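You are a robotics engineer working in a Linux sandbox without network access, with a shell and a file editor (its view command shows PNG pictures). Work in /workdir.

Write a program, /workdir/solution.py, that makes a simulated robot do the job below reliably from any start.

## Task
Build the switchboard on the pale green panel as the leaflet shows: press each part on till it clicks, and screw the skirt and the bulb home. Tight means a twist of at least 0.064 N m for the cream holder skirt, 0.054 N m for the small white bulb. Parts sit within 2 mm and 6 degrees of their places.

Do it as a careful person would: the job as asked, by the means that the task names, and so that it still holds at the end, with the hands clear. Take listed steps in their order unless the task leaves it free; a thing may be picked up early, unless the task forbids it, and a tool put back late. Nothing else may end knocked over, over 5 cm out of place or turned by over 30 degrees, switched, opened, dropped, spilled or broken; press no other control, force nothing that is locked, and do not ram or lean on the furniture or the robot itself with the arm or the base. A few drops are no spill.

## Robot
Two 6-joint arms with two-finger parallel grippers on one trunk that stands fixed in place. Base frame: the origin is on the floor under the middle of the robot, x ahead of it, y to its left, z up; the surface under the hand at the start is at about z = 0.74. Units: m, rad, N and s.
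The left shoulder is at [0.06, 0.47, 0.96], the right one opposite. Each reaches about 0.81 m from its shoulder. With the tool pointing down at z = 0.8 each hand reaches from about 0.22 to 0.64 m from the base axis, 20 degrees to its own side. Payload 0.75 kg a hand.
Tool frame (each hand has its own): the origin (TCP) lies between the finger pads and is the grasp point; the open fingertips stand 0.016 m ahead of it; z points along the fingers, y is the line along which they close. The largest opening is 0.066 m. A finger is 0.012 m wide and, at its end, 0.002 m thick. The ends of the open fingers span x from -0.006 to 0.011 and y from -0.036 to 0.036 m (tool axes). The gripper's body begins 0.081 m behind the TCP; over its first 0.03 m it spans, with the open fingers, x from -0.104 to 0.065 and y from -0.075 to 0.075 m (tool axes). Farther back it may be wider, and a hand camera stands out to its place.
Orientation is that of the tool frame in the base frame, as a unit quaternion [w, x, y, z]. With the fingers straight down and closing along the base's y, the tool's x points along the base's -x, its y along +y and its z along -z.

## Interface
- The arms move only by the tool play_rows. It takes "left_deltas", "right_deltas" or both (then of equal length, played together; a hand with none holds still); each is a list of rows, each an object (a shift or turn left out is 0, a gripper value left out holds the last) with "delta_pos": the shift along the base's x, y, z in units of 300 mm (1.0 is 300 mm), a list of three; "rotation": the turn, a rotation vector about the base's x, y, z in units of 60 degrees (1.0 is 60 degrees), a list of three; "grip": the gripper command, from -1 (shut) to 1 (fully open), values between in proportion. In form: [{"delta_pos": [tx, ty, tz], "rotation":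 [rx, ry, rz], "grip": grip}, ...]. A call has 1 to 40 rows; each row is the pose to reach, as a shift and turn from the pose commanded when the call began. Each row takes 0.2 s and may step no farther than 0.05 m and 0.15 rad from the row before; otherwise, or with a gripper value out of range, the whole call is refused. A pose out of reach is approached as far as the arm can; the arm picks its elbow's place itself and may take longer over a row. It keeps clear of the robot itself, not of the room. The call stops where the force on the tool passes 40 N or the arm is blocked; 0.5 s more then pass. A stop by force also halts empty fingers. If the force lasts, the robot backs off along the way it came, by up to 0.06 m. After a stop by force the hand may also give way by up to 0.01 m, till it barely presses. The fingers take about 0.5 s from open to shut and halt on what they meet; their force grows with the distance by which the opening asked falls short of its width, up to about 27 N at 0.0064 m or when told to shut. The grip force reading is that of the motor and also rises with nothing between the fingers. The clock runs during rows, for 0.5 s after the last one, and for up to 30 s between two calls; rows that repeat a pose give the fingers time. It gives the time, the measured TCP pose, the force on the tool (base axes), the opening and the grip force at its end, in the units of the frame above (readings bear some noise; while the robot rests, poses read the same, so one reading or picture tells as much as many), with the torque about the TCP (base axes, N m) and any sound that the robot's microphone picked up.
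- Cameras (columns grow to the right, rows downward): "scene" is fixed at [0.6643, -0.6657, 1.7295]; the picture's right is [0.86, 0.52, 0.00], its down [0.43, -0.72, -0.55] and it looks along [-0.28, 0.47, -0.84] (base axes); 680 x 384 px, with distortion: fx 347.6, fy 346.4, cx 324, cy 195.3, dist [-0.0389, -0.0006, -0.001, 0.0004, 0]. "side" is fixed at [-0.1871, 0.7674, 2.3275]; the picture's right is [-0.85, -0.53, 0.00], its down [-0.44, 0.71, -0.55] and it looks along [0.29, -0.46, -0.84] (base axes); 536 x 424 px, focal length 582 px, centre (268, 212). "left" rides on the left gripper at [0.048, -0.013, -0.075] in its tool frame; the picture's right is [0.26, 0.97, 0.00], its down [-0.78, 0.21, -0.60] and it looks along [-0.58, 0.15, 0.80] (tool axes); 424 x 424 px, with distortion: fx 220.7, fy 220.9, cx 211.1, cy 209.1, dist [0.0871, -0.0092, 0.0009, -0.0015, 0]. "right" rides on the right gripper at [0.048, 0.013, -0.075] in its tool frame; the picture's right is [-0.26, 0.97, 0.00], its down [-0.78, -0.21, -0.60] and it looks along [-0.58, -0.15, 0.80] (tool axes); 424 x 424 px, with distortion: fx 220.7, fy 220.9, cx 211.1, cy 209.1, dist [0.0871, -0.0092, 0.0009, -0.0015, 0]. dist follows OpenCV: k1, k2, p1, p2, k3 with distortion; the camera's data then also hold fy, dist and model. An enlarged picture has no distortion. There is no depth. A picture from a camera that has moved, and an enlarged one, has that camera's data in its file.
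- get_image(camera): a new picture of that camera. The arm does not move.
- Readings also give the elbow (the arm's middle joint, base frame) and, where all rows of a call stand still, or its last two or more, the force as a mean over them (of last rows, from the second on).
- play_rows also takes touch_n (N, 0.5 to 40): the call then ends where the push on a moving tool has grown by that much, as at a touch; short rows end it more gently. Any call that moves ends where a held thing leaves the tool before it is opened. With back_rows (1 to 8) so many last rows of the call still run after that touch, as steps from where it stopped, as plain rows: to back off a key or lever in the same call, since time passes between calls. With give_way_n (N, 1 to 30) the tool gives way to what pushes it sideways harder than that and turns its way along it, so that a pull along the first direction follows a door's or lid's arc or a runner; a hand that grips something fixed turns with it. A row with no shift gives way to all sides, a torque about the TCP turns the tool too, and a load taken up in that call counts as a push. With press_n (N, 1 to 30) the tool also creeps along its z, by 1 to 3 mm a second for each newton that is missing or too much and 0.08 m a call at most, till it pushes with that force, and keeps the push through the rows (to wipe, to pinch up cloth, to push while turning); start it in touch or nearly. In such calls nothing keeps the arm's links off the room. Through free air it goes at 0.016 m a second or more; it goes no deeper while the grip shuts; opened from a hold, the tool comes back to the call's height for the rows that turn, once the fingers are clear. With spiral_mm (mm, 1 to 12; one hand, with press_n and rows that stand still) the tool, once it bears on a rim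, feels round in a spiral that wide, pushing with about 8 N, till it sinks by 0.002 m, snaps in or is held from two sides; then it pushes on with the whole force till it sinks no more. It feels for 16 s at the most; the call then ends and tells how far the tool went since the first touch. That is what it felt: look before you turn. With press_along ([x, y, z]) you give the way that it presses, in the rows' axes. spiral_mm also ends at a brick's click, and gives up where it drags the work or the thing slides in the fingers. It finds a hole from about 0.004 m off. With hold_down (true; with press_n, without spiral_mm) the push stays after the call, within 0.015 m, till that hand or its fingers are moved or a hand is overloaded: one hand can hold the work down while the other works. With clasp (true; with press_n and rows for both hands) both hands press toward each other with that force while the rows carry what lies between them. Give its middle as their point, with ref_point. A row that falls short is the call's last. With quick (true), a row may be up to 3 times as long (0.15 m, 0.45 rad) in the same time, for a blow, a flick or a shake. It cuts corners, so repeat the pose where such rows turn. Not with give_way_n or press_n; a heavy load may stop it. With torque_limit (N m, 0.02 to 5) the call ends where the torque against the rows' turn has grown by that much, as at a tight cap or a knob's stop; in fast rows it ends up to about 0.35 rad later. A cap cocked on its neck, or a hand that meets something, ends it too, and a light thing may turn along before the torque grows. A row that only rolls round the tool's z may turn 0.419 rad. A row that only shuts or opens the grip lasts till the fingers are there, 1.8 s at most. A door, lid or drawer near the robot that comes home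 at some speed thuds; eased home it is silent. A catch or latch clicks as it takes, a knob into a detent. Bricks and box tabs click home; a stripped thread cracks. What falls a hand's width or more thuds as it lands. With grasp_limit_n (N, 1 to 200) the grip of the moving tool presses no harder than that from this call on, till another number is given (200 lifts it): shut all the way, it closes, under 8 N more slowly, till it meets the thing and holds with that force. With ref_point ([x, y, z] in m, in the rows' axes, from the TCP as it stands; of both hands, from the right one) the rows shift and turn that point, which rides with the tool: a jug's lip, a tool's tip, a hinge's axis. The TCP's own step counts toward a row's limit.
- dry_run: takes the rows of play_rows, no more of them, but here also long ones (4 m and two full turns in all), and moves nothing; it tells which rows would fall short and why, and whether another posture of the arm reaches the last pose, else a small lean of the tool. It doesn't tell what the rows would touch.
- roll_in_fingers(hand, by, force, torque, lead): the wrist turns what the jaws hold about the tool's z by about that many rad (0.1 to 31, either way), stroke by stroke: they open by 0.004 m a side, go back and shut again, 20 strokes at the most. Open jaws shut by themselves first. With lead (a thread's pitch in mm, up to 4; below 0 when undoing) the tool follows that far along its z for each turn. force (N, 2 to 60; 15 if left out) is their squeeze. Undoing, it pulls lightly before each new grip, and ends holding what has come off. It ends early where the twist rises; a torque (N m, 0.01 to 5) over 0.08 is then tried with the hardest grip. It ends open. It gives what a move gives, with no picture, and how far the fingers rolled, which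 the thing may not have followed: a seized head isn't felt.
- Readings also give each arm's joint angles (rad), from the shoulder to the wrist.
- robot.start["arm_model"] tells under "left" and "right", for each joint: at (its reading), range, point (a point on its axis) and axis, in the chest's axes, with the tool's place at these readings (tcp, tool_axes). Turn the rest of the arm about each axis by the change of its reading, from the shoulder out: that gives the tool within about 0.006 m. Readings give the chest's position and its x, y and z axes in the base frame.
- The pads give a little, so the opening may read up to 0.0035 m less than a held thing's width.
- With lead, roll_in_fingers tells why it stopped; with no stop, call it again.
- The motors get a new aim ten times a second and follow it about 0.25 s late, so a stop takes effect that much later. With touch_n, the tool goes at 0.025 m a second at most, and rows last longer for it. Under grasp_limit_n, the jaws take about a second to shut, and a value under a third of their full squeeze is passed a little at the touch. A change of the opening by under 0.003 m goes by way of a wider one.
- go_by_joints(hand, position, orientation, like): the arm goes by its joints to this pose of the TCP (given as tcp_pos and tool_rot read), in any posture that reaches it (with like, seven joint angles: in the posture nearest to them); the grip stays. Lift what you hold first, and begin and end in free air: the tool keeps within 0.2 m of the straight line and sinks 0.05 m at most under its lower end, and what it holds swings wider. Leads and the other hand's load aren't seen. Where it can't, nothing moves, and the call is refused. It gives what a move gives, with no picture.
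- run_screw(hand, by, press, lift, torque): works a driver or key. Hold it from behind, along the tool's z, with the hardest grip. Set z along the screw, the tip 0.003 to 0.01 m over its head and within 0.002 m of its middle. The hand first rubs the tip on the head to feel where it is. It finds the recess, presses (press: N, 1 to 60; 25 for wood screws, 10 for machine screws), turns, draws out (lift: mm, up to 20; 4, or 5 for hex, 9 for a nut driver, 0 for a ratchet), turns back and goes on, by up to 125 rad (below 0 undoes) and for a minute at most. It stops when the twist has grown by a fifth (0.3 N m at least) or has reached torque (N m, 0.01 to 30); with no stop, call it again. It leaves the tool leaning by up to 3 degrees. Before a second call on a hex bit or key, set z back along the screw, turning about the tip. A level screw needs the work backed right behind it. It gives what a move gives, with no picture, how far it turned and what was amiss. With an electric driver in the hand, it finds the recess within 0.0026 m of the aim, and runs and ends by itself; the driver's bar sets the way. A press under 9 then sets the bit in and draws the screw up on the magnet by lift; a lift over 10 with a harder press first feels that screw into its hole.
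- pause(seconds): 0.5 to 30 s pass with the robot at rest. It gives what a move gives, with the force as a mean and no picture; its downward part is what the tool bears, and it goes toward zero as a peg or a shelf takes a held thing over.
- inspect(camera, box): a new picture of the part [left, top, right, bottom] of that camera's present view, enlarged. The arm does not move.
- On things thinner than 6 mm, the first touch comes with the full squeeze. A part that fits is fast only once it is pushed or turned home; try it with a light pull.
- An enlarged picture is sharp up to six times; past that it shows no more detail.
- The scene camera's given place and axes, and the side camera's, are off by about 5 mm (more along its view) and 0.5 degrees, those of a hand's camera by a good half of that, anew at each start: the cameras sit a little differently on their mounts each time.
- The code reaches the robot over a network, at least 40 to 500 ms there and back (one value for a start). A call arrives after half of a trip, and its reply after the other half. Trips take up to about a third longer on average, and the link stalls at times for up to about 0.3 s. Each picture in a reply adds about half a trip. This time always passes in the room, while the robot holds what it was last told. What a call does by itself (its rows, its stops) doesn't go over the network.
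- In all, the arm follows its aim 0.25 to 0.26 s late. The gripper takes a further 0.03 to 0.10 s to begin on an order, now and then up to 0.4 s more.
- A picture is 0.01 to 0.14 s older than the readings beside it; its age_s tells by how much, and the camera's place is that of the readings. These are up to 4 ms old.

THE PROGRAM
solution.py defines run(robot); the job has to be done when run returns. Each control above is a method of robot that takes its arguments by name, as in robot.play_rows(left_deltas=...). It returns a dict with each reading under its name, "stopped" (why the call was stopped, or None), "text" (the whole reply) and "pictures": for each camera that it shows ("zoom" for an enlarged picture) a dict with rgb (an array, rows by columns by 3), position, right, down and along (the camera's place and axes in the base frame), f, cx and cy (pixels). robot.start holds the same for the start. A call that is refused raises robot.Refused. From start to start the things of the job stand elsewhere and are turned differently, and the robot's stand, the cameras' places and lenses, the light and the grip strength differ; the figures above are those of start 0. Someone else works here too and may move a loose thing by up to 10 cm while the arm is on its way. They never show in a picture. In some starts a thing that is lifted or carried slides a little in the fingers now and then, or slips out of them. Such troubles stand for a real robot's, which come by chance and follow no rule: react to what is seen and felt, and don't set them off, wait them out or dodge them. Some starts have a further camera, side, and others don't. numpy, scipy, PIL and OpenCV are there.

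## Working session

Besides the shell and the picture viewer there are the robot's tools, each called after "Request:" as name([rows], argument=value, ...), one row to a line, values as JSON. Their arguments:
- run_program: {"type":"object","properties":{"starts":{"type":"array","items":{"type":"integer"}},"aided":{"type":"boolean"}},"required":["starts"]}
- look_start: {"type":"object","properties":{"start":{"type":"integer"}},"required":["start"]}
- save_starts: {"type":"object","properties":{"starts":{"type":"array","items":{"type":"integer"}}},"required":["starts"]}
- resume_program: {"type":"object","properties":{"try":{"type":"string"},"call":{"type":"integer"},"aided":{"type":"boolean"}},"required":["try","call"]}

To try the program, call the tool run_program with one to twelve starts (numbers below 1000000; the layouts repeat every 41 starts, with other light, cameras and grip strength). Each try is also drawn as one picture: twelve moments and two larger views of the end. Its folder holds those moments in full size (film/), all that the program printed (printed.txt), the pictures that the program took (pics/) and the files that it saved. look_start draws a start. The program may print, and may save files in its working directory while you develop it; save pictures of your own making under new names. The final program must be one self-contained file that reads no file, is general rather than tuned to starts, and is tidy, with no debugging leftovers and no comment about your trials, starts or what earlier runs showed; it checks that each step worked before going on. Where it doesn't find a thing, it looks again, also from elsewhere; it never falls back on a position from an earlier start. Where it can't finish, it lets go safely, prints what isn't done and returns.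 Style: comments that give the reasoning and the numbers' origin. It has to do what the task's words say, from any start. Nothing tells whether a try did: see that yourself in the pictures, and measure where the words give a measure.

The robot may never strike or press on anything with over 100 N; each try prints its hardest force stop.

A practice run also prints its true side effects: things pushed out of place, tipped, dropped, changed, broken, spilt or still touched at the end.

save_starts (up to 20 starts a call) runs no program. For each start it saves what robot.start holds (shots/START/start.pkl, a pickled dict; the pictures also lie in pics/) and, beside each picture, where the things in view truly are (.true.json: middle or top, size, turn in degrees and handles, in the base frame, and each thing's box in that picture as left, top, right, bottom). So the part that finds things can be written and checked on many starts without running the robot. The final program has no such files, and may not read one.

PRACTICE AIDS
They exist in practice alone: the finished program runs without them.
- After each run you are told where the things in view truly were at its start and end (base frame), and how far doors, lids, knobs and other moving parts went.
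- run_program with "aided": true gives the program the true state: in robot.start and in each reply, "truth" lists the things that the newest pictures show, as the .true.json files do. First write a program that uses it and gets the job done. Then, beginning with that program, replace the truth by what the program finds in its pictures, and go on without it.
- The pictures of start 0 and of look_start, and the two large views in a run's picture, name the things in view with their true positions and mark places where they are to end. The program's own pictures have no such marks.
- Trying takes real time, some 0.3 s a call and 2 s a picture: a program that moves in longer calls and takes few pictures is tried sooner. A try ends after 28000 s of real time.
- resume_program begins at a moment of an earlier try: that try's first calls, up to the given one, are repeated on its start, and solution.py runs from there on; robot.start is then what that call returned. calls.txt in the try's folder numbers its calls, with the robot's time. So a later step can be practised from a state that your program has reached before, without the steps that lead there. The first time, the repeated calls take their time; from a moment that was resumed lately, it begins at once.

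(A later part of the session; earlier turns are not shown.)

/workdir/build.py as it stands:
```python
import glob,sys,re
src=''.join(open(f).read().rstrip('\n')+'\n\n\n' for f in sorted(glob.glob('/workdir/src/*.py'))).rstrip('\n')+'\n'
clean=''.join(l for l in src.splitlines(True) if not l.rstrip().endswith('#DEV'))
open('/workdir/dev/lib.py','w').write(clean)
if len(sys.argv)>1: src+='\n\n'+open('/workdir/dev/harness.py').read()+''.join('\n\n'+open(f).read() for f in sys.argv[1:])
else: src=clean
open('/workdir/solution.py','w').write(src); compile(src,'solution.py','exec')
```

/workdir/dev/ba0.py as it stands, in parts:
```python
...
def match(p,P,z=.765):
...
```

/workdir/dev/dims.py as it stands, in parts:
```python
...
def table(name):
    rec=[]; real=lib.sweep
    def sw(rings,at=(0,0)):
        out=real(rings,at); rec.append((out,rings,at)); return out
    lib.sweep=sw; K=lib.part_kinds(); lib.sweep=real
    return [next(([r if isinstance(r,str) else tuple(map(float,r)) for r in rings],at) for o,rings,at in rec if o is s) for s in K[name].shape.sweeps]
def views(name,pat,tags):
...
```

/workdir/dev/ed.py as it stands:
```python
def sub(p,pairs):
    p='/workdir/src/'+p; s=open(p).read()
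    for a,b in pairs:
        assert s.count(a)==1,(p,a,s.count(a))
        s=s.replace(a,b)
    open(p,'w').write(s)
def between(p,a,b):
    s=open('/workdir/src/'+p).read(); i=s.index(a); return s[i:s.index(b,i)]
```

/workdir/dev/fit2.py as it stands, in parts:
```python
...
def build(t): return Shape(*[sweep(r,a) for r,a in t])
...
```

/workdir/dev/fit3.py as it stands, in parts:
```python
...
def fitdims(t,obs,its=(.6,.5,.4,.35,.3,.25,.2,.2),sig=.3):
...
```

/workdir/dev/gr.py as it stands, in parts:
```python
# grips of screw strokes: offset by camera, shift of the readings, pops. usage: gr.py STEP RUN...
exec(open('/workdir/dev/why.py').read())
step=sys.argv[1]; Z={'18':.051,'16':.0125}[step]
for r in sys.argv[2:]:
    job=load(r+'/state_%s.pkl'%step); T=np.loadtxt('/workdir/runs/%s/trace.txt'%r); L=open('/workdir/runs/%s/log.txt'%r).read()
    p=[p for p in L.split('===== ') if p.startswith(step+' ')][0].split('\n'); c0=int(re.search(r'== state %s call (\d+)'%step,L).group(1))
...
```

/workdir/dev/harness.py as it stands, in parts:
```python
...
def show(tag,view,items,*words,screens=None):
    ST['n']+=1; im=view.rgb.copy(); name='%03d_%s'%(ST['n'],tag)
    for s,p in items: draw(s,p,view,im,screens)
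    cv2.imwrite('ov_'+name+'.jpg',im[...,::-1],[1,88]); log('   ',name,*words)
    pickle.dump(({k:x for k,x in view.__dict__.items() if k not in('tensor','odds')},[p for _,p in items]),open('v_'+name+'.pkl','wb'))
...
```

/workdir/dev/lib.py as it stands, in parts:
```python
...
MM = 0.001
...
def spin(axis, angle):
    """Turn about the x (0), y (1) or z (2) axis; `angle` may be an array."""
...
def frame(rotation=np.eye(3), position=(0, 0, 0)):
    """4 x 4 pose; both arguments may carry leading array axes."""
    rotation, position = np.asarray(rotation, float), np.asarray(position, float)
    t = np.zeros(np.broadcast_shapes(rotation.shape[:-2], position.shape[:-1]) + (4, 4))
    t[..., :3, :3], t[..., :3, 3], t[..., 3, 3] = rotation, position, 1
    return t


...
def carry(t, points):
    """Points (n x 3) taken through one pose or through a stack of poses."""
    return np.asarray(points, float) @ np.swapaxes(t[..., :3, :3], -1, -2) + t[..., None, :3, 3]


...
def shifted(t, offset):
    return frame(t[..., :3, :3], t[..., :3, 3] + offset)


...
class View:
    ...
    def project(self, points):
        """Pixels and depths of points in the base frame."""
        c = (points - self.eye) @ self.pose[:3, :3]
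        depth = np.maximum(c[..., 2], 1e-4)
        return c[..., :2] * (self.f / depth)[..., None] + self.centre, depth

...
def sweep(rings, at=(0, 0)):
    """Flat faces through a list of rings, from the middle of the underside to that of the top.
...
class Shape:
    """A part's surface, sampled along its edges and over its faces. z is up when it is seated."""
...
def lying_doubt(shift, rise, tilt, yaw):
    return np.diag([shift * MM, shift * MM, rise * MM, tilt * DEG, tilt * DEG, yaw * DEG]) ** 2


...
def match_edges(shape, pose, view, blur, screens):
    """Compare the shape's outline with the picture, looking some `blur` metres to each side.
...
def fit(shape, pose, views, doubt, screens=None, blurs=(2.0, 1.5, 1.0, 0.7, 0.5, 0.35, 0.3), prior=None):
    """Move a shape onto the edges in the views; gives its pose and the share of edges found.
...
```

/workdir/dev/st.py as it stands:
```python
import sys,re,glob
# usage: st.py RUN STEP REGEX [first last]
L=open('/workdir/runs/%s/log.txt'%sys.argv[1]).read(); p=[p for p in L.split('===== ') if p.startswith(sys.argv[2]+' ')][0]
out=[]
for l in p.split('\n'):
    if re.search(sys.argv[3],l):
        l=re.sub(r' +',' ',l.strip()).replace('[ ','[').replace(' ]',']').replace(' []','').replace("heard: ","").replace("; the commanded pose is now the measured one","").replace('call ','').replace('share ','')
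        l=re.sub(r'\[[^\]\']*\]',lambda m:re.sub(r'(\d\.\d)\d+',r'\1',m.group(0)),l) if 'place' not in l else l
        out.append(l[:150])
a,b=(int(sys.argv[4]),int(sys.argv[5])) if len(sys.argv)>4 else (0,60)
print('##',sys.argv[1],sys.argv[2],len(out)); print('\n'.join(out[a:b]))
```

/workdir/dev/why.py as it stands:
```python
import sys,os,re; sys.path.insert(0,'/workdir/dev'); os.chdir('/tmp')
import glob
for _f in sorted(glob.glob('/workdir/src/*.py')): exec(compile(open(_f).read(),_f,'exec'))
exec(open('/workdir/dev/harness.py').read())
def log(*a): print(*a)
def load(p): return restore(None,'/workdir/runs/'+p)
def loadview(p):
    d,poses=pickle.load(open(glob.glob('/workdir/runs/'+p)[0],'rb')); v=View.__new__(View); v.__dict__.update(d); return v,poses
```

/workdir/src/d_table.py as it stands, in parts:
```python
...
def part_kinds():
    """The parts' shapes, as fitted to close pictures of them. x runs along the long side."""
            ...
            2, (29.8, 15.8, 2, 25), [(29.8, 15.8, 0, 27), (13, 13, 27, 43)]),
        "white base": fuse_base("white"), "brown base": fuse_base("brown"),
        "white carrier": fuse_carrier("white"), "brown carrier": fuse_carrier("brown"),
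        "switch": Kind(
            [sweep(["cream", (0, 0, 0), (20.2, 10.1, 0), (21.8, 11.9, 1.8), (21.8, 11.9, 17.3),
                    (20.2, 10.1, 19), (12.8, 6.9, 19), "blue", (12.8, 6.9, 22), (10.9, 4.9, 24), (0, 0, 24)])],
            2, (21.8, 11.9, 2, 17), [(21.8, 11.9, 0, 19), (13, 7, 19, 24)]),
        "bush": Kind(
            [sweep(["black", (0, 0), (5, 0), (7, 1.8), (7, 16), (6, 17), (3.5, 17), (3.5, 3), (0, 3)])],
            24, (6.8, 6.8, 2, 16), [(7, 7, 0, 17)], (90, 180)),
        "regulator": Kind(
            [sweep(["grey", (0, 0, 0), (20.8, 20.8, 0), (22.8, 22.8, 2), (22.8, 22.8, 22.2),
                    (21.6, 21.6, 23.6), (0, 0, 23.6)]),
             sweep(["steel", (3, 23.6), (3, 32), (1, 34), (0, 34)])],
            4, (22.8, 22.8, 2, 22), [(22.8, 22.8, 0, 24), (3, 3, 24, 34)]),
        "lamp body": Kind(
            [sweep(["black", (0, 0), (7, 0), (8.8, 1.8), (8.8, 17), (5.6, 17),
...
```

```bash
cd /workdir && python3 - <<'E'
exec(open('/workdir/dev/ed.py').read())
sub('/workdir/src/d_table.py',[('''[sweep(["black", (0, 0), (5, 0), (7, 1.8), (7, 16), (6, 17), (3.5, 17), (3.5, 3), (0, 3)])]''','''[sweep(["black", (3.5, 0), (5.2, 0), (7, 1.8), (7, 15.8), (5.8, 17), (3.5, 17), (3.5, 0)])]''')])
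s=open('/workdir/dev/dims.py').read().replace('''r"===== (?:Step)?\\((?:part=)?'([^']*)'"''','''r"===== (?:\\d+ )?\\('([^']*)'"'''); open('/workdir/dev/dims.py','w').write(s)
E
python3 build.py >/dev/null; time python3 dev/dims.py bush '025_start2*'; python3 - <<'E'
import json,glob
for s in [2,4,7,9,10,17,19,31,35]:
    f=sorted(glob.glob('/workdir/shots/%d/pics/*scene.true.json'%s))[0]; d=json.load(open(f)); d=d if isinstance(d,list) else d.get('things',d)
    print(s,[{k:t[k] for k in t if k not in('name','box','size','handles')} for t in d if 'bush' in t['name']])
E
```

```text
0 black (0.0,0.0) (5.0,0.0) (7.0,1.8) (7.0,16.0) (6.0,17.0) (3.5,17.0) (3.5,3.0) (0.0,3.0)
black (0.0,0.0) (5.0,0.0) (7.0,1.8) (7.0,16.0) (6.0,17.0) (3.5,17.0) (3.5,3.0) (0.0,3.0) nan
2 [{'centre': [0.348, 0.33, 0.748], 'yaw': 100.0, 'tilt': 0, 'foot_top_z': [0.74, 0.757]}, {'centre': [0.348, -0.018, 0.746], 'yaw': 108.0, 'tilt': 90, 'foot_top_z': [0.737, 0.756]}]
4 [{'centre': [0.303, -0.13, 0.746], 'yaw': -95.0, 'tilt': 90, 'foot_top_z': [0.74, 0.753]}, {'centre': [0.623, -0.144, 0.748], 'yaw': -57.0, 'tilt': 0, 'foot_top_z': [0.74, 0.757]}]
7 [{'centre': [0.302, -0.049, 0.746], 'yaw': -86.0, 'tilt': 90, 'foot_top_z': [0.737, 0.756]}, {'centre': [0.443, 0.096, 0.757], 'yaw': -124.0, 'tilt': 0, 'foot_top_z': [0.749, 0.766]}]
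9 [{'centre': [0.51, 0.315, 0.757], 'yaw': 89.0, 'tilt': 0, 'foot_top_z': [0.749, 0.766]}, {'centre': [0.308, 0.402, 0.746], 'yaw': -138.0, 'tilt': 90, 'foot_top_z': [0.74, 0.753]}]
10 [{'centre': [0.3, 0.107, 0.746], 'yaw': 94.0, 'tilt': 90, 'foot_top_z': [0.74, 0.753]}, {'centre': [0.565, 0.308, 0.757], 'yaw': -131.0, 'tilt': 0, 'foot_top_z': [0.749, 0.766]}]
17 [{'centre': [0.57, -0.146, 0.746], 'yaw': 90.0, 'tilt': 90, 'foot_top_z': [0.737, 0.756]}, {'centre': [0.512, -0.115, 0.757], 'yaw': -144.0, 'tilt': 0, 'foot_top_z': [0.749, 0.766]}]
19 [{'centre': [0.405, 0.307, 0.746], 'yaw': 179.0, 'tilt': 90, 'foot_top_z': [0.737, 0.756]}, {'centre': [0.573, 0.0, 0.757], 'yaw': 113.0, 'tilt': 0, 'foot_top_z': [0.749, 0.766]}]
31 [{'centre': [0.305, 0.167, 0.746], 'yaw': -89.0, 'tilt': 90, 'foot_top_z': [0.74, 0.753]}, {'centre': [0.58, 0.136, 0.757], 'yaw': 144.0, 'tilt': 0, 'foot_top_z': [0.749, 0.766]}]
35 [{'centre': [0.593, 0.098, 0.757], 'yaw': -142.0, 'tilt': 0, 'foot_top_z': [0.749, 0.766]}, {'centre': [0.425, 0.404, 0.746], 'yaw': -40.0, 'tilt': 90, 'foot_top_z': [0.74, 0.753]}]Traceback (most recent call last):
  File "<stdin>", line 2, in <module>
  File "<string>", line 2, in sub
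FileNotFoundError: [Errno 2] No such file or directory: '/workdir/src//workdir/src/d_table.py'
/workdir/dev/dims.py:27: RuntimeWarning: Mean of empty slice.
  t2,sh=fitdims(t,obs,its=(.4,.3,.25,.2,.2,.15,.15),sig=.15); print(show(t2),sh.mean()); s=build(t2)
numpy/_core/_methods.py:144: RuntimeWarning: invalid value encountered in scalar divide
  ret = ret.dtype.type(ret / rcount)
Traceback (most recent call last):
  File "/workdir/dev/dims.py", line 28, in <module>
    save('a.png',grid([draw(s,o[1],o[0][0],424) for o in obs[::max(1,len(obs)//6)][:6]],3))
                 ~~~~^^^^^^^^^^^^^^^^^^^^^^^^^^^^^^^^^^^^^^^^^^^^^^^^^^^^^^^^^^^^^^^^^^^^^
  File "/workdir/dev/util.py", line 20, in grid
    h=max(i.shape[0] for i in ims); w=max(i.shape[1] for i in ims)
ValueError: max() iterable argument is empty

real	0m1.436s
user	0m1.572s
sys	0m0.048s
```

```bash
cd /workdir && python3 - <<'E'
exec(open('/workdir/dev/ed.py').read())
sub('d_table.py',[('''[sweep(["black", (0, 0), (5, 0), (7, 1.8), (7, 16), (6, 17), (3.5, 17), (3.5, 3), (0, 3)])]''','''[sweep(["black", (3.5, 0), (5.2, 0), (7, 1.8), (7, 15.8), (5.8, 17), (3.5, 17), (3.5, 0)])]''')])
s=open('/workdir/dev/dims.py').read().replace('''r"===== (?:Step)?\\((?:part=)?'([^']*)'"''','''r"===== (?:\\d+ )?\\('([^']*)'"'''); open('/workdir/dev/dims.py','w').write(s)
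E
python3 build.py >/dev/null; time python3 dev/dims.py bush '025_start2*'
```

```text
47 black (3.5,0.0) (5.2,0.0) (7.0,1.8) (7.0,15.8) (5.8,17.0) (3.5,17.0) (3.5,0.0)
black (3.5,0.0) (5.2,0.0) (6.9,1.7) (6.9,15.9) (6.0,17.0) (3.5,17.0) (3.5,0.0) 0.7778094845508023
real	0m4.022s
user	0m3.952s
sys	0m0.201s
```

```bash
cd /workdir && python3 - <<'E'
exec(open('/workdir/dev/ed.py').read())
sub('d_table.py',[('''(3.5, 0), (5.2, 0), (7, 1.8), (7, 15.8), (5.8, 17), (3.5, 17), (3.5, 0)''','''(3.5, 0), (5.1, 0), (6.9, 1.8), (6.9, 15.9), (5.9, 17), (3.5, 17), (3.5, 0)''')])
E
cat > /tmp/bush.py <<'E'
exec(open('/workdir/dev/why.py').read())
k=part_kinds()['bush']; shape=k.shape; FL=frame(spin(0,np.pi),(0,0,.017))
for r in sorted(glob.glob('/workdir/runs/023_*')+glob.glob('/workdir/runs/025_start31')+glob.glob('/workdir/runs/025_start2[01]')):
    cur=None; out=[]
    for l in open(r+'/log.txt'):
        m=re.match(r"===== (?:\d+ )?\('([^']*)'",l)
        if m:
            cur=m.group(1)
            if cur=='bush': out.append('|')
        m=re.match(r'\s+(\d+_(see|lying|held|seated))\b',l)
        if m and cur=='bush':
            if len(out)>34: break
            v,ps=loadview(r[14:]+'/v_%s.pkl'%m.group(1))
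            if len(ps)!=1: continue
            v.doubt=.05*MM; sh=[]
            for P in (ps[0],ps[0]@FL):
                sh.append(fit(shape,P,[v],lying_doubt(1,1,2,2),[v.screens],(.5,.35,.25,.15,.15))[1])
            out.append('%s%s%+.0f'%(m.group(2)[:2].replace('se','S' if m.group(2)=='seated' else 'v'),'_' if ps[0][2,2]<.5 else '',100*(sh[0]-sh[1])))
        if cur=='bush' and 'snap' in l: out.append('OK')
    print(r[-11:],' '.join(out))
E
python3 /tmp/bush.py
```

```text
/023_start0 | v+16 v+15 ly+19 he+41 he+26 he+26 OK S+28 | v+20 v+12 ly+18 he+45 he+27 he+30 OK S+26
/023_start1 | v+17 v+12 ly+14 he+23 he+21 he+20 OK S+8 | v+19 v+12 ly+19 he+22 he+23 he+18 OK S+15
023_start10 | v_+13 v_+16 ly_+20 he_+5 he_+1 v_+12 v_+13 ly_+10 he_+7 he_+2 v_+11 v_+10 ly_+10 he_+5 he_+5 v_+12 v_+12 ly_+10 he_+10 he_+5 v_+11 v_+12 ly_+13 he_+13 he_+7 v_-12 v_-11 ly_-12 he_-3 he_-0 v_-12 v_-11 ly_-10 he_-5
023_start11 | v+16 v+2 ly+15 he+17 he+17 he+16 OK S+14 | v+16 v+7 ly+12 he+41 he+35 he+30 OK S+22
023_start14 | v+15 v+13 v+6 v+15 v+12 v+7 v-2 v+15 v+13 v+6 v+3 v+16 v+12 v+6 v-1 v+15 v+13 v+6 v+1 v+14 v+15 | v+18 v+12 v+5 v+1 v+17 v+13 v+6 v+2 v+17 v+10 v+5 v+2
023_start15 | v+24 v+15 ly+18 he+33 he+30 he+33 OK S+9 | v_-21 v_+2 v+8 v+3 v+15 v+16 v_-6 v_-1 v+15 v+14 v+15 v+13 v+16 v+12 v+5 v+15 v+16 v+6 v+16 v+20
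/023_start4 | v_-9 v_-10 ly_-17 he_-20 he_-21 v_-12 v_-6 ly_-11 he_-25 he_-17 v_+14 v_+14 ly_+20 he_+26 he_+40 v_+11 v_+14 ly_+12 he_+10 he_+10 v_+11 v_+12 ly_+15 he_+10 he_+7 v_-11 v_-13 ly_-15 he_+0 he_+1 v_+6 v_+11 ly_+13 he_+10
/023_start5 | v+17 v+11 ly+16 he+30 he+27 he+22 OK S+12 | v+18 v+11 ly+13 he+17 he+27 he+19 OK S+11
/023_start7 | v_-14 v_-11 ly_-8 he_-11 he_+1 v+14 v+18 ly+18 he+37 he+29 he+27 OK S+18 | v_+10 v_+10 ly_+14 he_+47 he_+34 v_+6 v_-21 ly_-25 he_-31 he_-27 v_+12 v_+12 ly_+19 he_+36 he_+42 v_+12 v_+10 ly_+11 he_+4 he_+3
/023_start9 | v_-16 v_-9 ly_-20 he_-9 he_+2 v_+13 v_+16 ly_+18 he_+46 he_+50 v_-15 v_-19 ly_-15 he_-5 he_-2 v_+11 v_+12 ly_+13 he_+5 he_+3 v_-12 v_-12 ly_-12 he_-7 he_-3 v_-19 v_-10 ly_-11 he_+0 he_+2 v_+12 v_+16 ly_+18 he_+42
025_start20 | v+11 v+12 ly+18 he+26 he+31 he+32 OK S+15 | v+15 v+11 ly+18 he+30 he+24 he+27 OK S+10
025_start21 | v+17 v+15 ly+17 he+34 he+24 he+26 OK S+16 | v+17 v+15 ly+22 he+33 he+22 he+22 OK S+24
025_start31 | v+18 v+16 ly+20 he+34 he+35 he+33 OK S+14 | v_+12 v_+14 ly_+17 he_+8 he_+5 v_-11 v_-20 ly_+12 he_+12 he+6 he+12 S+5 S+9 v+3 v+3 ly+5 he+11 he-1 he+8 S+12 S+9 v+2 v+2 ly+9 he+5
```

```bash
cd /workdir && cat > /tmp/bush2.py <<'E'
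exec(open('/workdir/dev/why.py').read())
k=part_kinds()['bush']; shape=k.shape; FL=frame(spin(0,np.pi),(0,0,.017)); rows=[[],[]]
for n in sys.argv[2:]:
    f=glob.glob('/workdir/runs/%s/v_%s_*.pkl'%(sys.argv[1],n))[0]; v,ps=loadview(f[14:]); v.doubt=.05*MM
    px=v.project(carry(ps[0],k.shape.corners))[0]; c=px.mean(0); h=np.ptp(px,axis=0).max()*.55
    M=np.array([[150/h,0,150-c[0]*150/h],[0,150/h,150-c[1]*150/h]])
    for j,P in enumerate((ps[0],ps[0]@FL)):
        P,sh=fit(shape,P,[v],lying_doubt(1,1,2,2),[v.screens],(.5,.35,.25,.15,.15))
        im=cv2.warpAffine(v.rgb,M,(300,300),flags=cv2.INTER_CUBIC); im=(255*np.clip(im/110.,0,1)**.8).astype(np.uint8); cv2.putText(im,f.split('v_')[-1][:-4]+' %.2f'%sh,(3,14),0,.5,(255,0,0),1)
        pts,_,_,w,fd=match_edges(shape,shifted(P,v.shift),v,.15*MM,v.screens)
        for a,x in zip(v.project(pts)[0]@M[:,:2].T+M[:,2],fd): cv2.circle(im,tuple(np.round(a).astype(int)),2,(0,255,0) if x>.4 else (255,0,0),-1)
        rows[j].append(im)
cv2.imwrite('/workdir/view/a.png',np.vstack([np.hstack(r) for r in rows])[...,::-1])
E
python3 /tmp/bush2.py 025_start31 126 127 128 129 137
```

```text
(no output)
```

View /workdir/view/a.png

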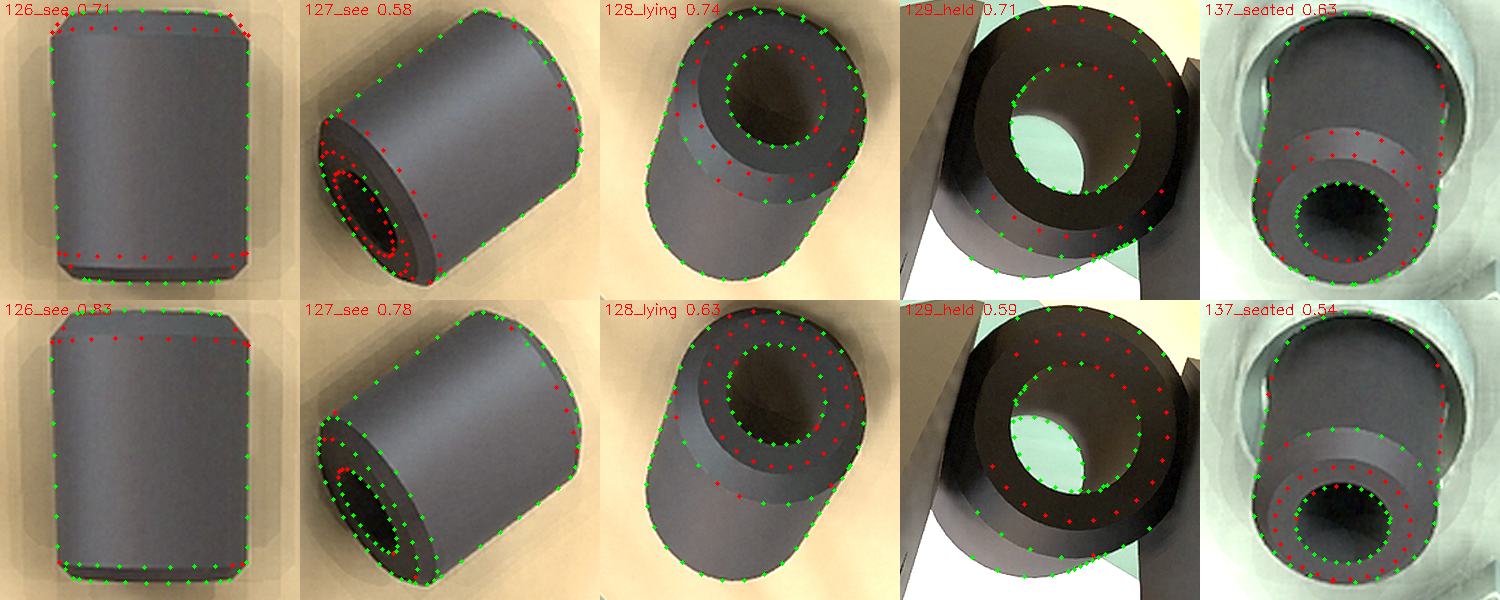

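```bash
cd /workdir && python3 build.py >/dev/null; cat > /tmp/bush3.py <<'E'
import sys; sys.path.insert(0,'/workdir/dev')
from dims import *
t=table('bush'); shape=build(t); FL=frame(spin(0,np.pi),(0,0,.017)); obs=[]
for n,v,p in list(views('bush','023_start[479]',('lying','held')))[:70]:
    if p[2,2]<.5:
        f=[fit(shape,P,[v],lying_doubt(1,1,2,2),[v.screens],(.5,.35,.25,.15,.15)) for P in (p,p@FL)]
        if abs(f[0][1]-f[1][1])>.15: obs.append([[v],max(f,key=lambda e:e[1])[0]])
print(len(obs))
for n,v,p in views('bush','025_start31',('lying','held','seated')):
    k=int(n[11:14])
    if k<126: obs.append([[v],p])
    elif k<138: obs.append([[v],p@FL])
obs+=[[[v],p] for n,v,p in list(views('bush','025_start2[012]',('held',)))]
t2,sh=fitdims(t,obs,its=(.4,.3,.25,.2,.2,.15,.15,.1,.1),sig=.15); print(len(obs),show(t2),sh.mean()); print(t2)
E
python3 /tmp/bush3.py
```

```text
26
60 black (3.5,0.0) (5.4,0.0) (6.9,1.5) (6.9,15.9) (5.9,16.9) (3.5,16.9) (3.5,0.0) 0.7903637425815317
[(['black', (np.float64(3.5166481654703405), 0.0), (np.float64(5.437458509755127), 0.0), (np.float64(6.8783169684241425), np.float64(1.5158807888709331)), (np.float64(6.8783169684241425), np.float64(15.893691483040685)), (np.float64(5.9187758846583955), np.float64(16.92214127450625)), (np.float64(3.5166481654703405), np.float64(16.92214127450625)), (np.float64(3.5166481654703405), 0.0)], (0, 0))]
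```

```bash
cd /workdir && python3 - <<'E'
exec(open('/workdir/dev/ed.py').read())
sub('d_table.py',[('''(3.5, 0), (5.1, 0), (6.9, 1.8), (6.9, 15.9), (5.9, 17), (3.5, 17), (3.5, 0)''','''(3.5, 0), (5.4, 0), (6.88, 1.5), (6.88, 16), (5.9, 17), (3.5, 17), (3.5, 0)''')])
E
python3 /tmp/bush.py; sed -i 's/(.5,.35,.25,.15,.15))\[1\]/(.5,.35,.25,.15,.1,.1))[1]/' /tmp/bush.py; python3 /tmp/bush.py
```

```text
/023_start0 | v+15 v+13 ly+20 he+33 he+22 he+23 OK S+18 | v+18 v+12 ly+21 he+38 he+23 he+23 OK S+17
/023_start1 | v+16 v+11 ly+15 he+20 he+16 he+16 OK S+11 | v+17 v+12 ly+14 he+15 he+16 he+10 OK S+13
023_start10 | v_+19 v_+22 ly_+22 he_+2 he_+3 v_+16 v_+13 ly_+12 he_+19 he_+15 v_+16 v_+12 ly_+11 he_+18 he_+18 v_+17 v_+9 ly_+10 he_+20 he_+17 v_+17 v_+16 ly_+15 he_+17 he_+11 v_-14 v_-13 ly_-11 he_-20 he_-16 v_-15 v_-12 ly_-12 he_-19
023_start11 | v+15 v+4 ly+13 he+16 he+16 he+15 OK S+11 | v+14 v+9 ly+13 he+27 he+22 he+22 OK S+16
023_start14 | v+14 v+11 v+6 v+14 v+13 v+7 v-1 v+13 v+11 v+5 v+1 v+14 v+10 v+5 v-2 v+13 v+12 v+6 v-2 v+12 v+16 | v+16 v+11 v+6 v-0 v+16 v+11 v+6 v-2 v+15 v+10 v+5 v+1
023_start15 | v+22 v+12 ly+14 he+25 he+21 he+22 OK S+11 | v_-9 v_+1 v+9 v+2 v+13 v+10 v_-5 v_-2 v+12 v+9 v+11 v+10 v+13 v+9 v+4 v+13 v+11 v+6 v+13 v+13
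/023_start4 | v_-14 v_-11 ly_-19 he_-21 he_-23 v_-19 v_-11 ly_-19 he_-26 he_-20 v_+16 v_+15 ly_+21 he_+29 he_+34 v_+17 v_+13 ly_+18 he_+12 he_+13 v_+18 v_+12 ly_+14 he_+18 he_+15 v_-16 v_-9 ly_-14 he_-11 he_-10 v_+15 v_+13 ly_+15 he_+17
/023_start5 | v+16 v+13 ly+17 he+23 he+19 he+17 OK S+15 | v+16 v+13 ly+15 he+19 he+21 he+12 OK S+11
/023_start7 | v_-15 v_-15 ly_-12 he_-17 he_-11 v+13 v+14 ly+12 he+26 he+20 he+17 OK S+14 | v_+18 v_+18 ly_+18 he_+35 he_+32 v_+12 v_-20 ly_-27 he_-28 he_-25 v_+20 v_+17 ly_+20 he_+35 he_+37 v_+17 v_+19 ly_+15 he_+10 he_+11
/023_start9 | v_-23 v_-13 ly_-19 he_-5 he_+1 v_+19 v_+22 ly_+22 he_+38 he_+37 v_-19 v_-21 ly_-19 he_-16 he_-18 v_+21 v_+15 ly_+17 he_+18 he_+16 v_-20 v_-14 ly_-18 he_-18 he_-15 v_-27 v_-14 ly_-17 he_-19 he_-13 v_+17 v_+17 ly_+23 he_+37
025_start20 | v+8 v+11 ly+17 he+22 he+24 he+21 OK S+13 | v+14 v+10 ly+16 he+23 he+18 he+21 OK S+11
025_start21 | v+16 v+12 ly+14 he+22 he+15 he+16 OK S+14 | v+16 v+12 ly+15 he+23 he+19 he+17 OK S+13
025_start31 | v+17 v+17 ly+15 he+26 he+24 he+21 OK S+16 | v_+22 v_+17 ly_+17 he_+17 he_+15 v_-19 v_-21 ly_+1 he_+5 he-0 he+4 S-0 S+0 v-3 v-1 ly-2 he+0 he-4 he+3 S+7 S+3 v-4 v-2 ly+2 he+3
/023_start0 | v+13 v+14 ly+23 he+37 he+23 he+23 OK S+19 | v+16 v+13 ly+26 he+44 he+26 he+25 OK S+18
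/023_start1 | v+13 v+10 ly+14 he+23 he+19 he+18 OK S+8 | v+17 v+12 ly+16 he+21 he+19 he+12 OK S+14
023_start10 | v_+19 v_+24 ly_+27 he_+4 he_-3 v_+16 v_+12 ly_+15 he_+19 he_+17 v_+16 v_+14 ly_+14 he_+20 he_+17 v_+18 v_+9 ly_+14 he_+21 he_+16 v_+16 v_+19 ly_+18 he_+14 he_+8 v_-14 v_-14 ly_-13 he_-26 he_-23 v_-15 v_-12 ly_-14 he_-22
023_start11 | v+11 v+1 ly+7 he+18 he+19 he+18 OK S+9 | v+10 v+8 ly+14 he+32 he+24 he+23 OK S+16
023_start14 | v+14 v+12 v+6 v+14 v+15 v+7 v-1 v+13 v+12 v+5 v+2 v+15 v+10 v+5 v-3 v+13 v+12 v+6 v-2 v+12 v+18 | v+16 v+12 v+6 v-0 v+16 v+11 v+6 v-2 v+14 v+8 v+5 v+1
023_start15 | v+21 v+13 ly+18 he+33 he+21 he+23 OK S+11 | v_-9 v_+1 v+7 v+2 v+14 v+11 v_-6 v_-3 v+13 v+10 v+13 v+11 v+15 v+10 v+4 v+13 v+11 v+6 v+15 v+13
/023_start4 | v_-14 v_-11 ly_-26 he_-19 he_-22 v_-19 v_-13 ly_-26 he_-27 he_-23 v_+16 v_+16 ly_+27 he_+38 he_+45 v_+18 v_+12 ly_+17 he_+14 he_+15 v_+18 v_+13 ly_+19 he_+20 he_+14 v_-16 v_-11 ly_-19 he_-8 he_-8 v_+15 v_+13 ly_+20 he_+19
/023_start5 | v+10 v+14 ly+18 he+32 he+24 he+21 OK S+11 | v+15 v+12 ly+14 he+22 he+24 he+16 OK S+10
/023_start7 | v_-14 v_-17 ly_-13 he_-17 he_-11 v+11 v+16 ly+17 he+31 he+22 he+18 OK S+15 | v_+19 v_+22 ly_+26 he_+42 he_+36 v_+11 v_-23 ly_-34 he_-32 he_-29 v_+21 v_+18 ly_+26 he_+44 he_+47 v_+17 v_+20 ly_+21 he_+9 he_+11
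/023_start9 | v_-20 v_-13 ly_-27 he_+3 he_+7 v_+21 v_+27 ly_+28 he_+53 he_+50 v_-20 v_-26 ly_-23 he_-13 he_-18 v_+21 v_+17 ly_+20 he_+18 he_+16 v_-20 v_-14 ly_-22 he_-16 he_-14 v_-27 v_-14 ly_-19 he_-25 he_-19 v_+17 v_+18 ly_+29 he_+44
025_start20 | v+9 v+10 ly+17 he+23 he+31 he+27 OK S+13 | v+14 v+10 ly+16 he+31 he+22 he+24 OK S+11
025_start21 | v+16 v+14 ly+17 he+29 he+16 he+17 OK S+14 | v+15 v+13 ly+21 he+31 he+19 he+18 OK S+14
025_start31 | v+16 v+18 ly+20 he+34 he+25 he+22 OK S+17 | v_+20 v_+21 ly_+20 he_+19 he_+14 v_-19 v_-23 ly_+4 he_+11 he+3 he+5 S+1 S+1 v-2 v+1 ly+2 he+4 he-1 he+2 S+5 S+3 v-4 v-1 ly+6 he+8
```

```bash
cd /workdir && python3 /tmp/bush2.py 025_start31 128 129 135 137 138
```

```text
(no output)
```

View /workdir/view/a.png

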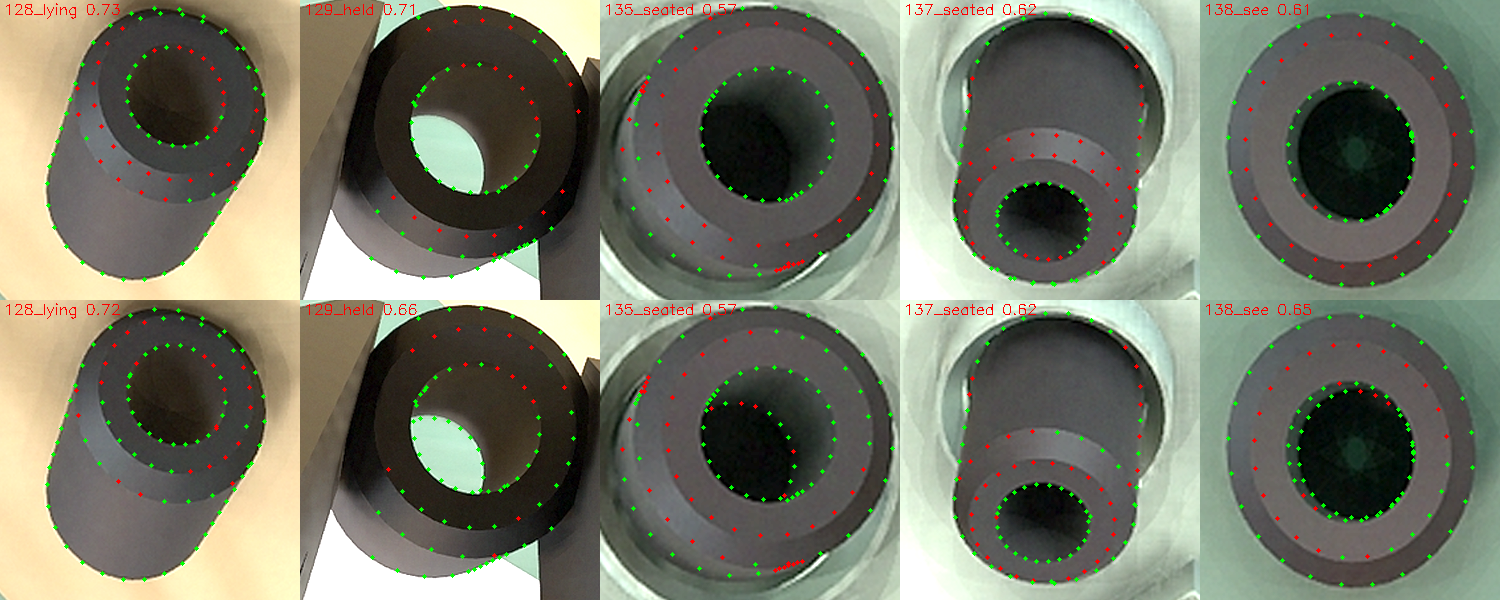

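```bash
cd /workdir && python3 dev/st.py 025_start31 9 'again|_panel|TROUBLE|!!|FAILED|  at |down|place|plan|_see ' | cut -c1-175 | tail -n +14 | head -90
```

```text
136_panel 0.63 [-0.1 -0.0 -0.0] [0.1 0.3 -0.2]
at [0.1 -0.9 -0.1] [2.1 -3.8 4.4]
TROUBLE Trouble the bush does not click secure>press_again
place: direct inf via 6.9 (6.6) drop 0 [0.28 0. 0.74] up 1.0
down [0.3 0.9 -2.3] [-11.1 16.8 5.4]
138_see bush 0 q0.85 (279 0)
plan right total 0.6 pinch [0. 0. 14.] lean 0 in part 0 w 14 open 25
at [0.3 0.1 0.6] [0.4 1.9 -2.3]
143_panel 0.67 [0.0 0.3 0.1] [0.1 0.0 -0.1]
145_panel 0.62 [-0.0 0.5 -0.2] [0.0 0.0 -0.0]
146_panel 0.62 [0.2 0.3 -0.6] [0.0 -0.0 -0.1]
148_panel 0.69 [-0.0 0.7 -0.1] [0.0 -0.0 -0.2]
at [0.2 0.0 -0.2] [-7.7 -8.9 -3.7]
TROUBLE Trouble the bush does not click secure>press_again
place: direct inf via 6.6 (6.6) drop 0 [0.27 0.05 0.74] up 1.0
down [-0.0 -0.1 -1.6] [1.3 0.6 3.6]
150_see bush 0 q0.85 (272 48)
plan right total 0.6 pinch [0. 0. 14.] lean 0 in part 0 w 14 open 25
at [0.0 0.4 -0.9] [-2.3 -3.5 3.3]
155_panel 0.70 [0.0 0.3 0.2] [0.1 -0.0 0.1]
157_panel 0.72 [-0.2 0.2 -0.1] [0.0 -0.0 -0.0]
158_panel 0.66 [0.1 0.1 -0.0] [0.0 -0.1 -0.0]
160_panel 0.69 [0.0 0.6 -0.3] [0.0 -0.0 -0.2]
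at [0.0 0.0 -0.2] [0. -1.9 4.8]
TROUBLE Trouble the bush does not click secure>press_again
place: direct inf via 6.6 (6.6) drop 0 [0.27 -0. 0.74] up 1.0
down [0.2 0.1 -0.8] [0.2 0.2 5.2]
162_see bush 0 q0.81 (269 -3)
plan right total 0.6 pinch [0. 0. 14.] lean 0 in part 0 w 14 open 25
at [0.3 -0.5 -0.1] [-3.9 -10.7 -0.8]
167_panel 0.67 [-0.1 -0.1 -0.0] [0.1 0.0 0.1]
169_panel 0.72 [-0.2 -0.0 0.2] [0.0 -0.0 0.0]
170_panel 0.66 [0.1 0.1 0.0] [0.0 -0.1 -0.0]
172_panel 0.70 [0.0 0.1 -0.3] [0.0 -0.1 -0.0]
at [0.2 0.6 0.5] [-7.1 -7.8 -0.8]
TROUBLE Trouble the bush does not click secure>press_again
place: direct inf via 6.6 (6.6) drop 0 [0.28 0.05 0.74] up 1.0
down [-0.3 -0.3 -0.4] [-3.7 -8.4 7.4]
174_see bush 0 q0.83 (278 46)
plan right total 0.6 pinch [0. 0. 14.] lean 0 in part 0 w 14 open 25
at [0.0 -0.0 0.5] [-6.9 -14.7 -1.3]
179_panel 0.60 [0.1 -0.9 -0.0] [-0.0 -0.0 0.1]
181_panel 0.64 [-0.3 -0.6 -0.2] [0. 0.0 -0.0]
182_panel 0.57 [0.7 0.0 -0.5] [0.1 -0.2 -0.0]
184_panel 0.68 [0.0 0.0 -0.2] [0.0 -0.1 -0.0]
at [-0.3 0.0 0.2] [-3.4 -2.6 -2.2]
TROUBLE Trouble the bush does not click secure>press_again
place: direct inf via 6.6 (6.6) drop 0 [0.27 0. 0.74] up 1.0
```

```bash
cd /workdir && python3 - <<'E'
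import re
L=open('runs/025_start31/log.txt').read().split('\n')
i=next(k for k,l in enumerate(L) if 'STEP FAILED' in l)
for l in L[i-14:i+32]: print(l[:230])
E
tail -5 runs/025_start31/printed.txt | cut -c1-300
```

```text
     F15 [ 0.32 -0.1  -0.19] [-0.09 -0.07  0.  ] [ 2.6  1.6 20.9]
     F18 [ 0.32 -0.1  -0.19] [-0.09 -0.07  0.  ] [-1.2 -0.7 24.9]
     F21 [ 0.54 -0.09 -0.27] [-0.1  -0.23  0.  ] [ 6.6  7.  30.8]
    196_panel share 0.70 [ 0.38  0.38 -0.31] [ 0.05 -0.07 -0.08]
    197_seated share 0.71 [-0.1  -0.22 -1.17] [-0.58  0.59 -0.01]
  at [0.9  0.41 0.27] [2.1 3.2 4.5]
     F3 [0. 0. 0.] [0. 0. 0.] [-1.2 -0.5  7.7]
     F6 [-0.01  0.   -0.1 ] [ 0.   -0.   -0.16] [ 1.1  2.1 11.7]
     F9 [-0.01  0.   -0.2 ] [ 0.   -0.   -0.16] [ 4.1  5.3 15.8]
     F12 [-0.01 -0.1  -0.2 ] [ 0.   -0.   -0.16] [ 6.3  6.  18.9]
     F15 [-0.01 -0.1  -0.3 ] [ 0.    0.   -0.16] [ 2.1  3.2 22.9]
     F18 [-0.11 -0.2  -0.4 ] [ 0.    0.   -0.16] [-2.1 -4.  23.3]
     F21 [-0.11 -0.2  -0.9 ] [ 0.01  0.   -0.25] [ 4.2  5.6 28.2]
  TROUBLE Trouble the bush does not click secure>press_again
STEP FAILED the bush does not click
  place: direct inf via 6.6 (6.6) drop 0 [ 0.28 -0.    0.74] up 1.0
  !! call 923  ['stopped in row 10 (right hand): the force on the tool passed its limit at 40 N (the readings are from after the stop); the commanded pose is now the m']
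  place: direct inf via 6.6 (6.6) drop 0 [ 0.28 -0.    0.74] up 1.0
  !! call 927  ['stopped in row 10 (right hand): the force on the tool passed its limit at 43 N (the readings are from after the stop); the commanded pose is now the m']
  place: direct inf via 6.6 (6.6) drop 0 [ 0.28 -0.    0.74] up 1.0
  down [-12.3    7.3    2.89] [ -7.7 -14.4  15.4]
== state 10 call 935 t 1439 real 1414
===== 10 ('regulator', 'regulator')
    198_see 
    199_see
    200_see regulator 1 q0.62 (313 -338); cover 1 q0.45 (492 -264)
    201_see
    202_see 
    203_see
    204_see regulator 0 q0.72 (314 -338); regulator 24 q0.27 (307 -166); skirt 0 q0.28 (332 -230)
    205_see
    206_see 
    207_see
    208_see regulator 0 q0.72 (313 -338); skirt 0 q0.20 (332 -231)
    209_see
    210_see 
    211_see
    212_see regulator 0 q0.69 (314 -338); skirt 0 q0.33 (332 -230)
    213_see
    214_see 
    215_see
    216_see regulator 0 q0.67 (314 -338)
    217_see
    218_see 
    219_see
    220_see regulator 0 q0.72 (313 -338); skirt 0 q0.27 (332 -231)
In getting clear: stopped in row 10 (right hand): the force on the tool passed its limit at 40 N (the readings are from after the stop); the commanded pose is now the measured one.
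In getting clear: stopped in row 10 (right hand): the force on the tool passed its limit at 43 N (the readings are from after the stop); the commanded pose is now the measured one.
FAILED [9] SystemError('dev time cap')
```

```bash
cd /workdir && python3 - <<'E'
exec(open('/workdir/dev/ed.py').read())
sub('d_table.py',[('''[sweep(["black", (3.5, 0), (5.4, 0), (6.88, 1.5), (6.88, 16), (5.9, 17), (3.5, 17), (3.5, 0)])]''','''[sweep(["black", (3.5, 8.5), (3.5, 0), (5.4, 0), (6.88, 1.5), (6.88, 16), (5.9, 17), (3.5, 17),
                    (3.5, 8.5)])]''')])
E
sed -i 's/(.5,.35,.25,.15,.1,.1))\[1\]/(.5,.35,.25,.15,.15))[1]/' /tmp/bush.py; python3 /tmp/bush.py | cut -c1-260; python3 /tmp/bush2.py 025_start31 111 112 114 138 139
```

```text
/023_start0 | v+10 v+14 ly+20 he+28 he+19 he+20 OK S+17 | v+11 v+13 ly+21 he+33 he+20 he+20 OK S+17
/023_start1 | v+10 v+13 ly+16 he+18 he+14 he+15 OK S+11 | v+10 v+13 ly+14 he+17 he+10 he+9 OK S+11
023_start10 | v_+19 v_+21 ly_+22 he_+2 he_+2 v_+16 v_+12 ly_+13 he_+19 he_+16 v_+16 v_+12 ly_+12 he_+18 he_+19 v_+17 v_+8 ly_+12 he_+20 he_+16 v_+17 v_+16 ly_+15 he_+15 he_+10 v_-14 v_-14 ly_-12 he_-19 he_-16 v_-15 v_-12 ly_-14 he_-18
023_start11 | v+13 v+6 ly+13 he+14 he+12 he+11 OK S+11 | v+11 v+11 ly+15 he+24 he+21 he+19 OK S+16
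023_start14 | v+11 v+10 v+2 v+10 v+13 v+1 v-0 v+9 v+10 v+2 v+1 v+10 v+10 v+2 v-1 v+10 v+11 v+2 v-2 v+12 v+16 | v+12 v+12 v+1 v-0 v+10 v+12 v+1 v-2 v+12 v+12 v+1 v+2
023_start15 | v+11 v+13 ly+14 he+24 he+18 he+19 OK S+14 | v_+1 v_+0 v+11 v+3 v+11 v+9 v_-2 v_-0 v+11 v+10 v+11 v+10 v+11 v+10 v+2 v+12 v+10 v+2 v+12 v+12
/023_start4 | v_-14 v_-13 ly_-18 he_-18 he_-20 v_-19 v_-12 ly_-17 he_-23 he_-16 v_+16 v_+14 ly_+19 he_+29 he_+32 v_+17 v_+12 ly_+18 he_+11 he_+16 v_+18 v_+11 ly_+16 he_+19 he_+17 v_-16 v_-11 ly_-16 he_-12 he_-11 v_+15 v_+13 ly_+17 he_+19
/023_start5 | v+10 v+15 ly+17 he+23 he+17 he+16 OK S+14 | v+13 v+15 ly+16 he+18 he+18 he+14 OK S+10
/023_start7 | v_-15 v_-15 ly_-11 he_-15 he_-9 v+10 v+13 ly+12 he+23 he+17 he+17 OK S+13 | v_+18 v_+19 ly_+18 he_+34 he_+28 v_+12 v_-19 ly_-25 he_-23 he_-21 v_+20 v_+16 ly_+19 he_+32 he_+35 v_+17 v_+19 ly_+16 he_+12 he_+11
/023_start9 | v_-22 v_-14 ly_-18 he_-8 he_+7 v_+19 v_+21 ly_+20 he_+38 he_+37 v_-19 v_-19 ly_-19 he_-15 he_-16 v_+21 v_+16 ly_+17 he_+17 he_+15 v_-20 v_-15 ly_-19 he_-16 he_-13 v_-27 v_-14 ly_-17 he_-17 he_-11 v_+17 v_+15 ly_+21 he_+34
025_start20 | v+8 v+13 ly+16 he+23 he+23 he+21 OK S+16 | v+12 v+12 ly+17 he+23 he+19 he+20 OK S+13
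025_start21 | v+10 v+12 ly+13 he+20 he+13 he+15 OK S+14 | v+10 v+11 ly+14 he+21 he+14 he+14 OK S+12
025_start31 | v+12 v+18 ly+15 he+24 he+20 he+18 OK S+18 | v_+22 v_+16 ly_+17 he_+15 he_+15 v_-19 v_-18 ly_-1 he_+0 he-1 he+0 S+2 S+2 v-2 v+0 ly+1 he+2 he-6 he-1 S+10 S+5 v-1 v-1 ly+3 he+0
```

View /workdir/view/a.png

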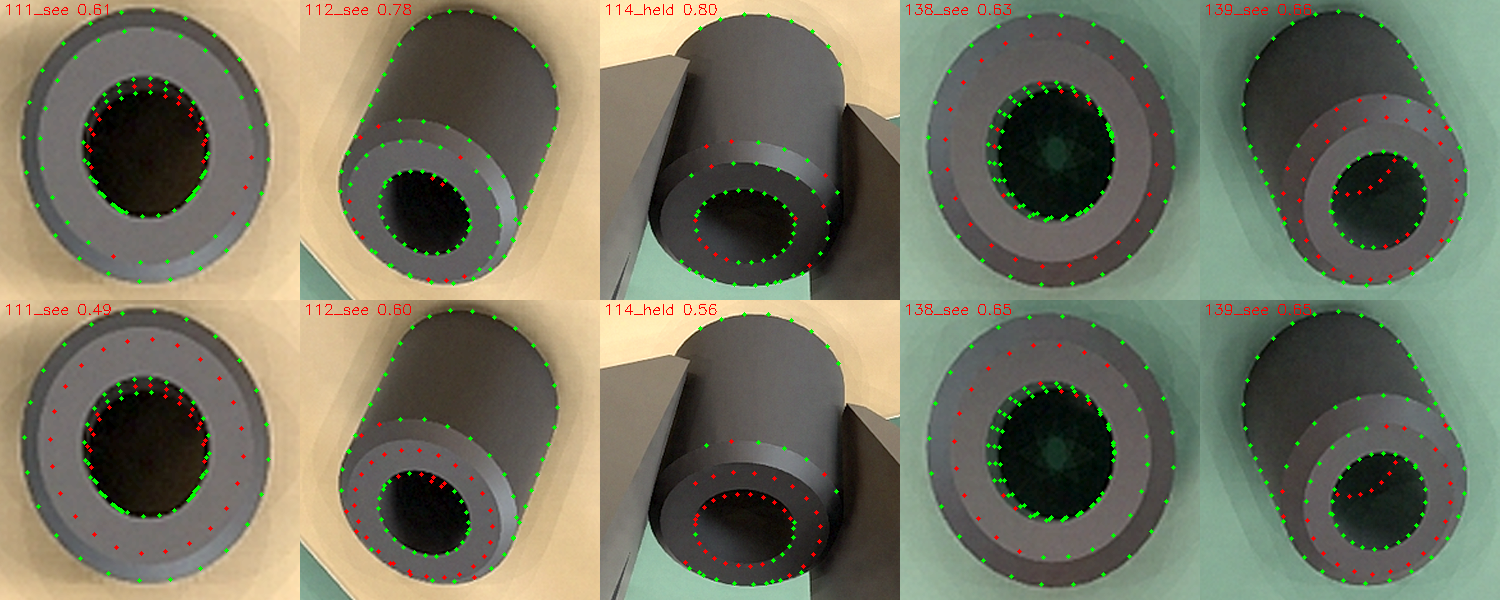

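```bash
cd /workdir && cat > /tmp/bush4.py <<'E'
exec(open('/workdir/dev/why.py').read())
FL=frame(spin(0,np.pi),(0,0,.017))
V=[loadview('025_start31/v_%s_*.pkl'%n) for n in (111,112,121,122,126,127,128,129,135,137,138,139,150,151,162,163)]
for r,z in [(5.4,1.5),(5.55,1.5),(5.55,1.7),(5.4,1.7),(5.3,1.6),(5.65,1.6)]:
    shape=Shape(sweep(["black",(3.5,8.5),(3.5,0),(r,0),(6.88,z),(6.88,16),(5.9,17),(3.5,17),(3.5,8.5)])); out=[]
    for v,ps in V:
        v.doubt=.05*MM; sh=[fit(shape,P,[v],lying_doubt(1,1,2,2),[v.screens],(.5,.35,.25,.15,.15))[1] for P in (ps[0],ps[0]@FL)]; out.append('%+3.0f'%(100*(sh[0]-sh[1])))
    print(r,z,*out)
E
python3 /tmp/bush4.py
```

```text
5.4 1.5 +12 +18 +22 +16 -19 -18  -1  +0  +2  +2  -2  +0  -1  -1  +1  -3
5.55 1.5 +11 +18 +21 +16 -18 -18  -4  -4  -3  -2  -6  -3  -7  -4  -4  -7
5.55 1.7 +13 +18 +19 +14 -17 -20  +1  -3  -1  +3  -5  -1  -6  -2  -2  -8
5.4 1.7 +12 +21 +20 +14 -17 -21  +4  +2  +4  +7  -1  +3  +1  +1  +2  -3
5.3 1.6 +12 +20 +22 +15 -18 -19  +5  +4  +5  +6  +1  +4  +3  +2  +3  -1
5.65 1.6 +12 +16 +20 +14 -17 -18  -1  -4  -2  +0  -4  -2  -6  -3  -4 -10
```

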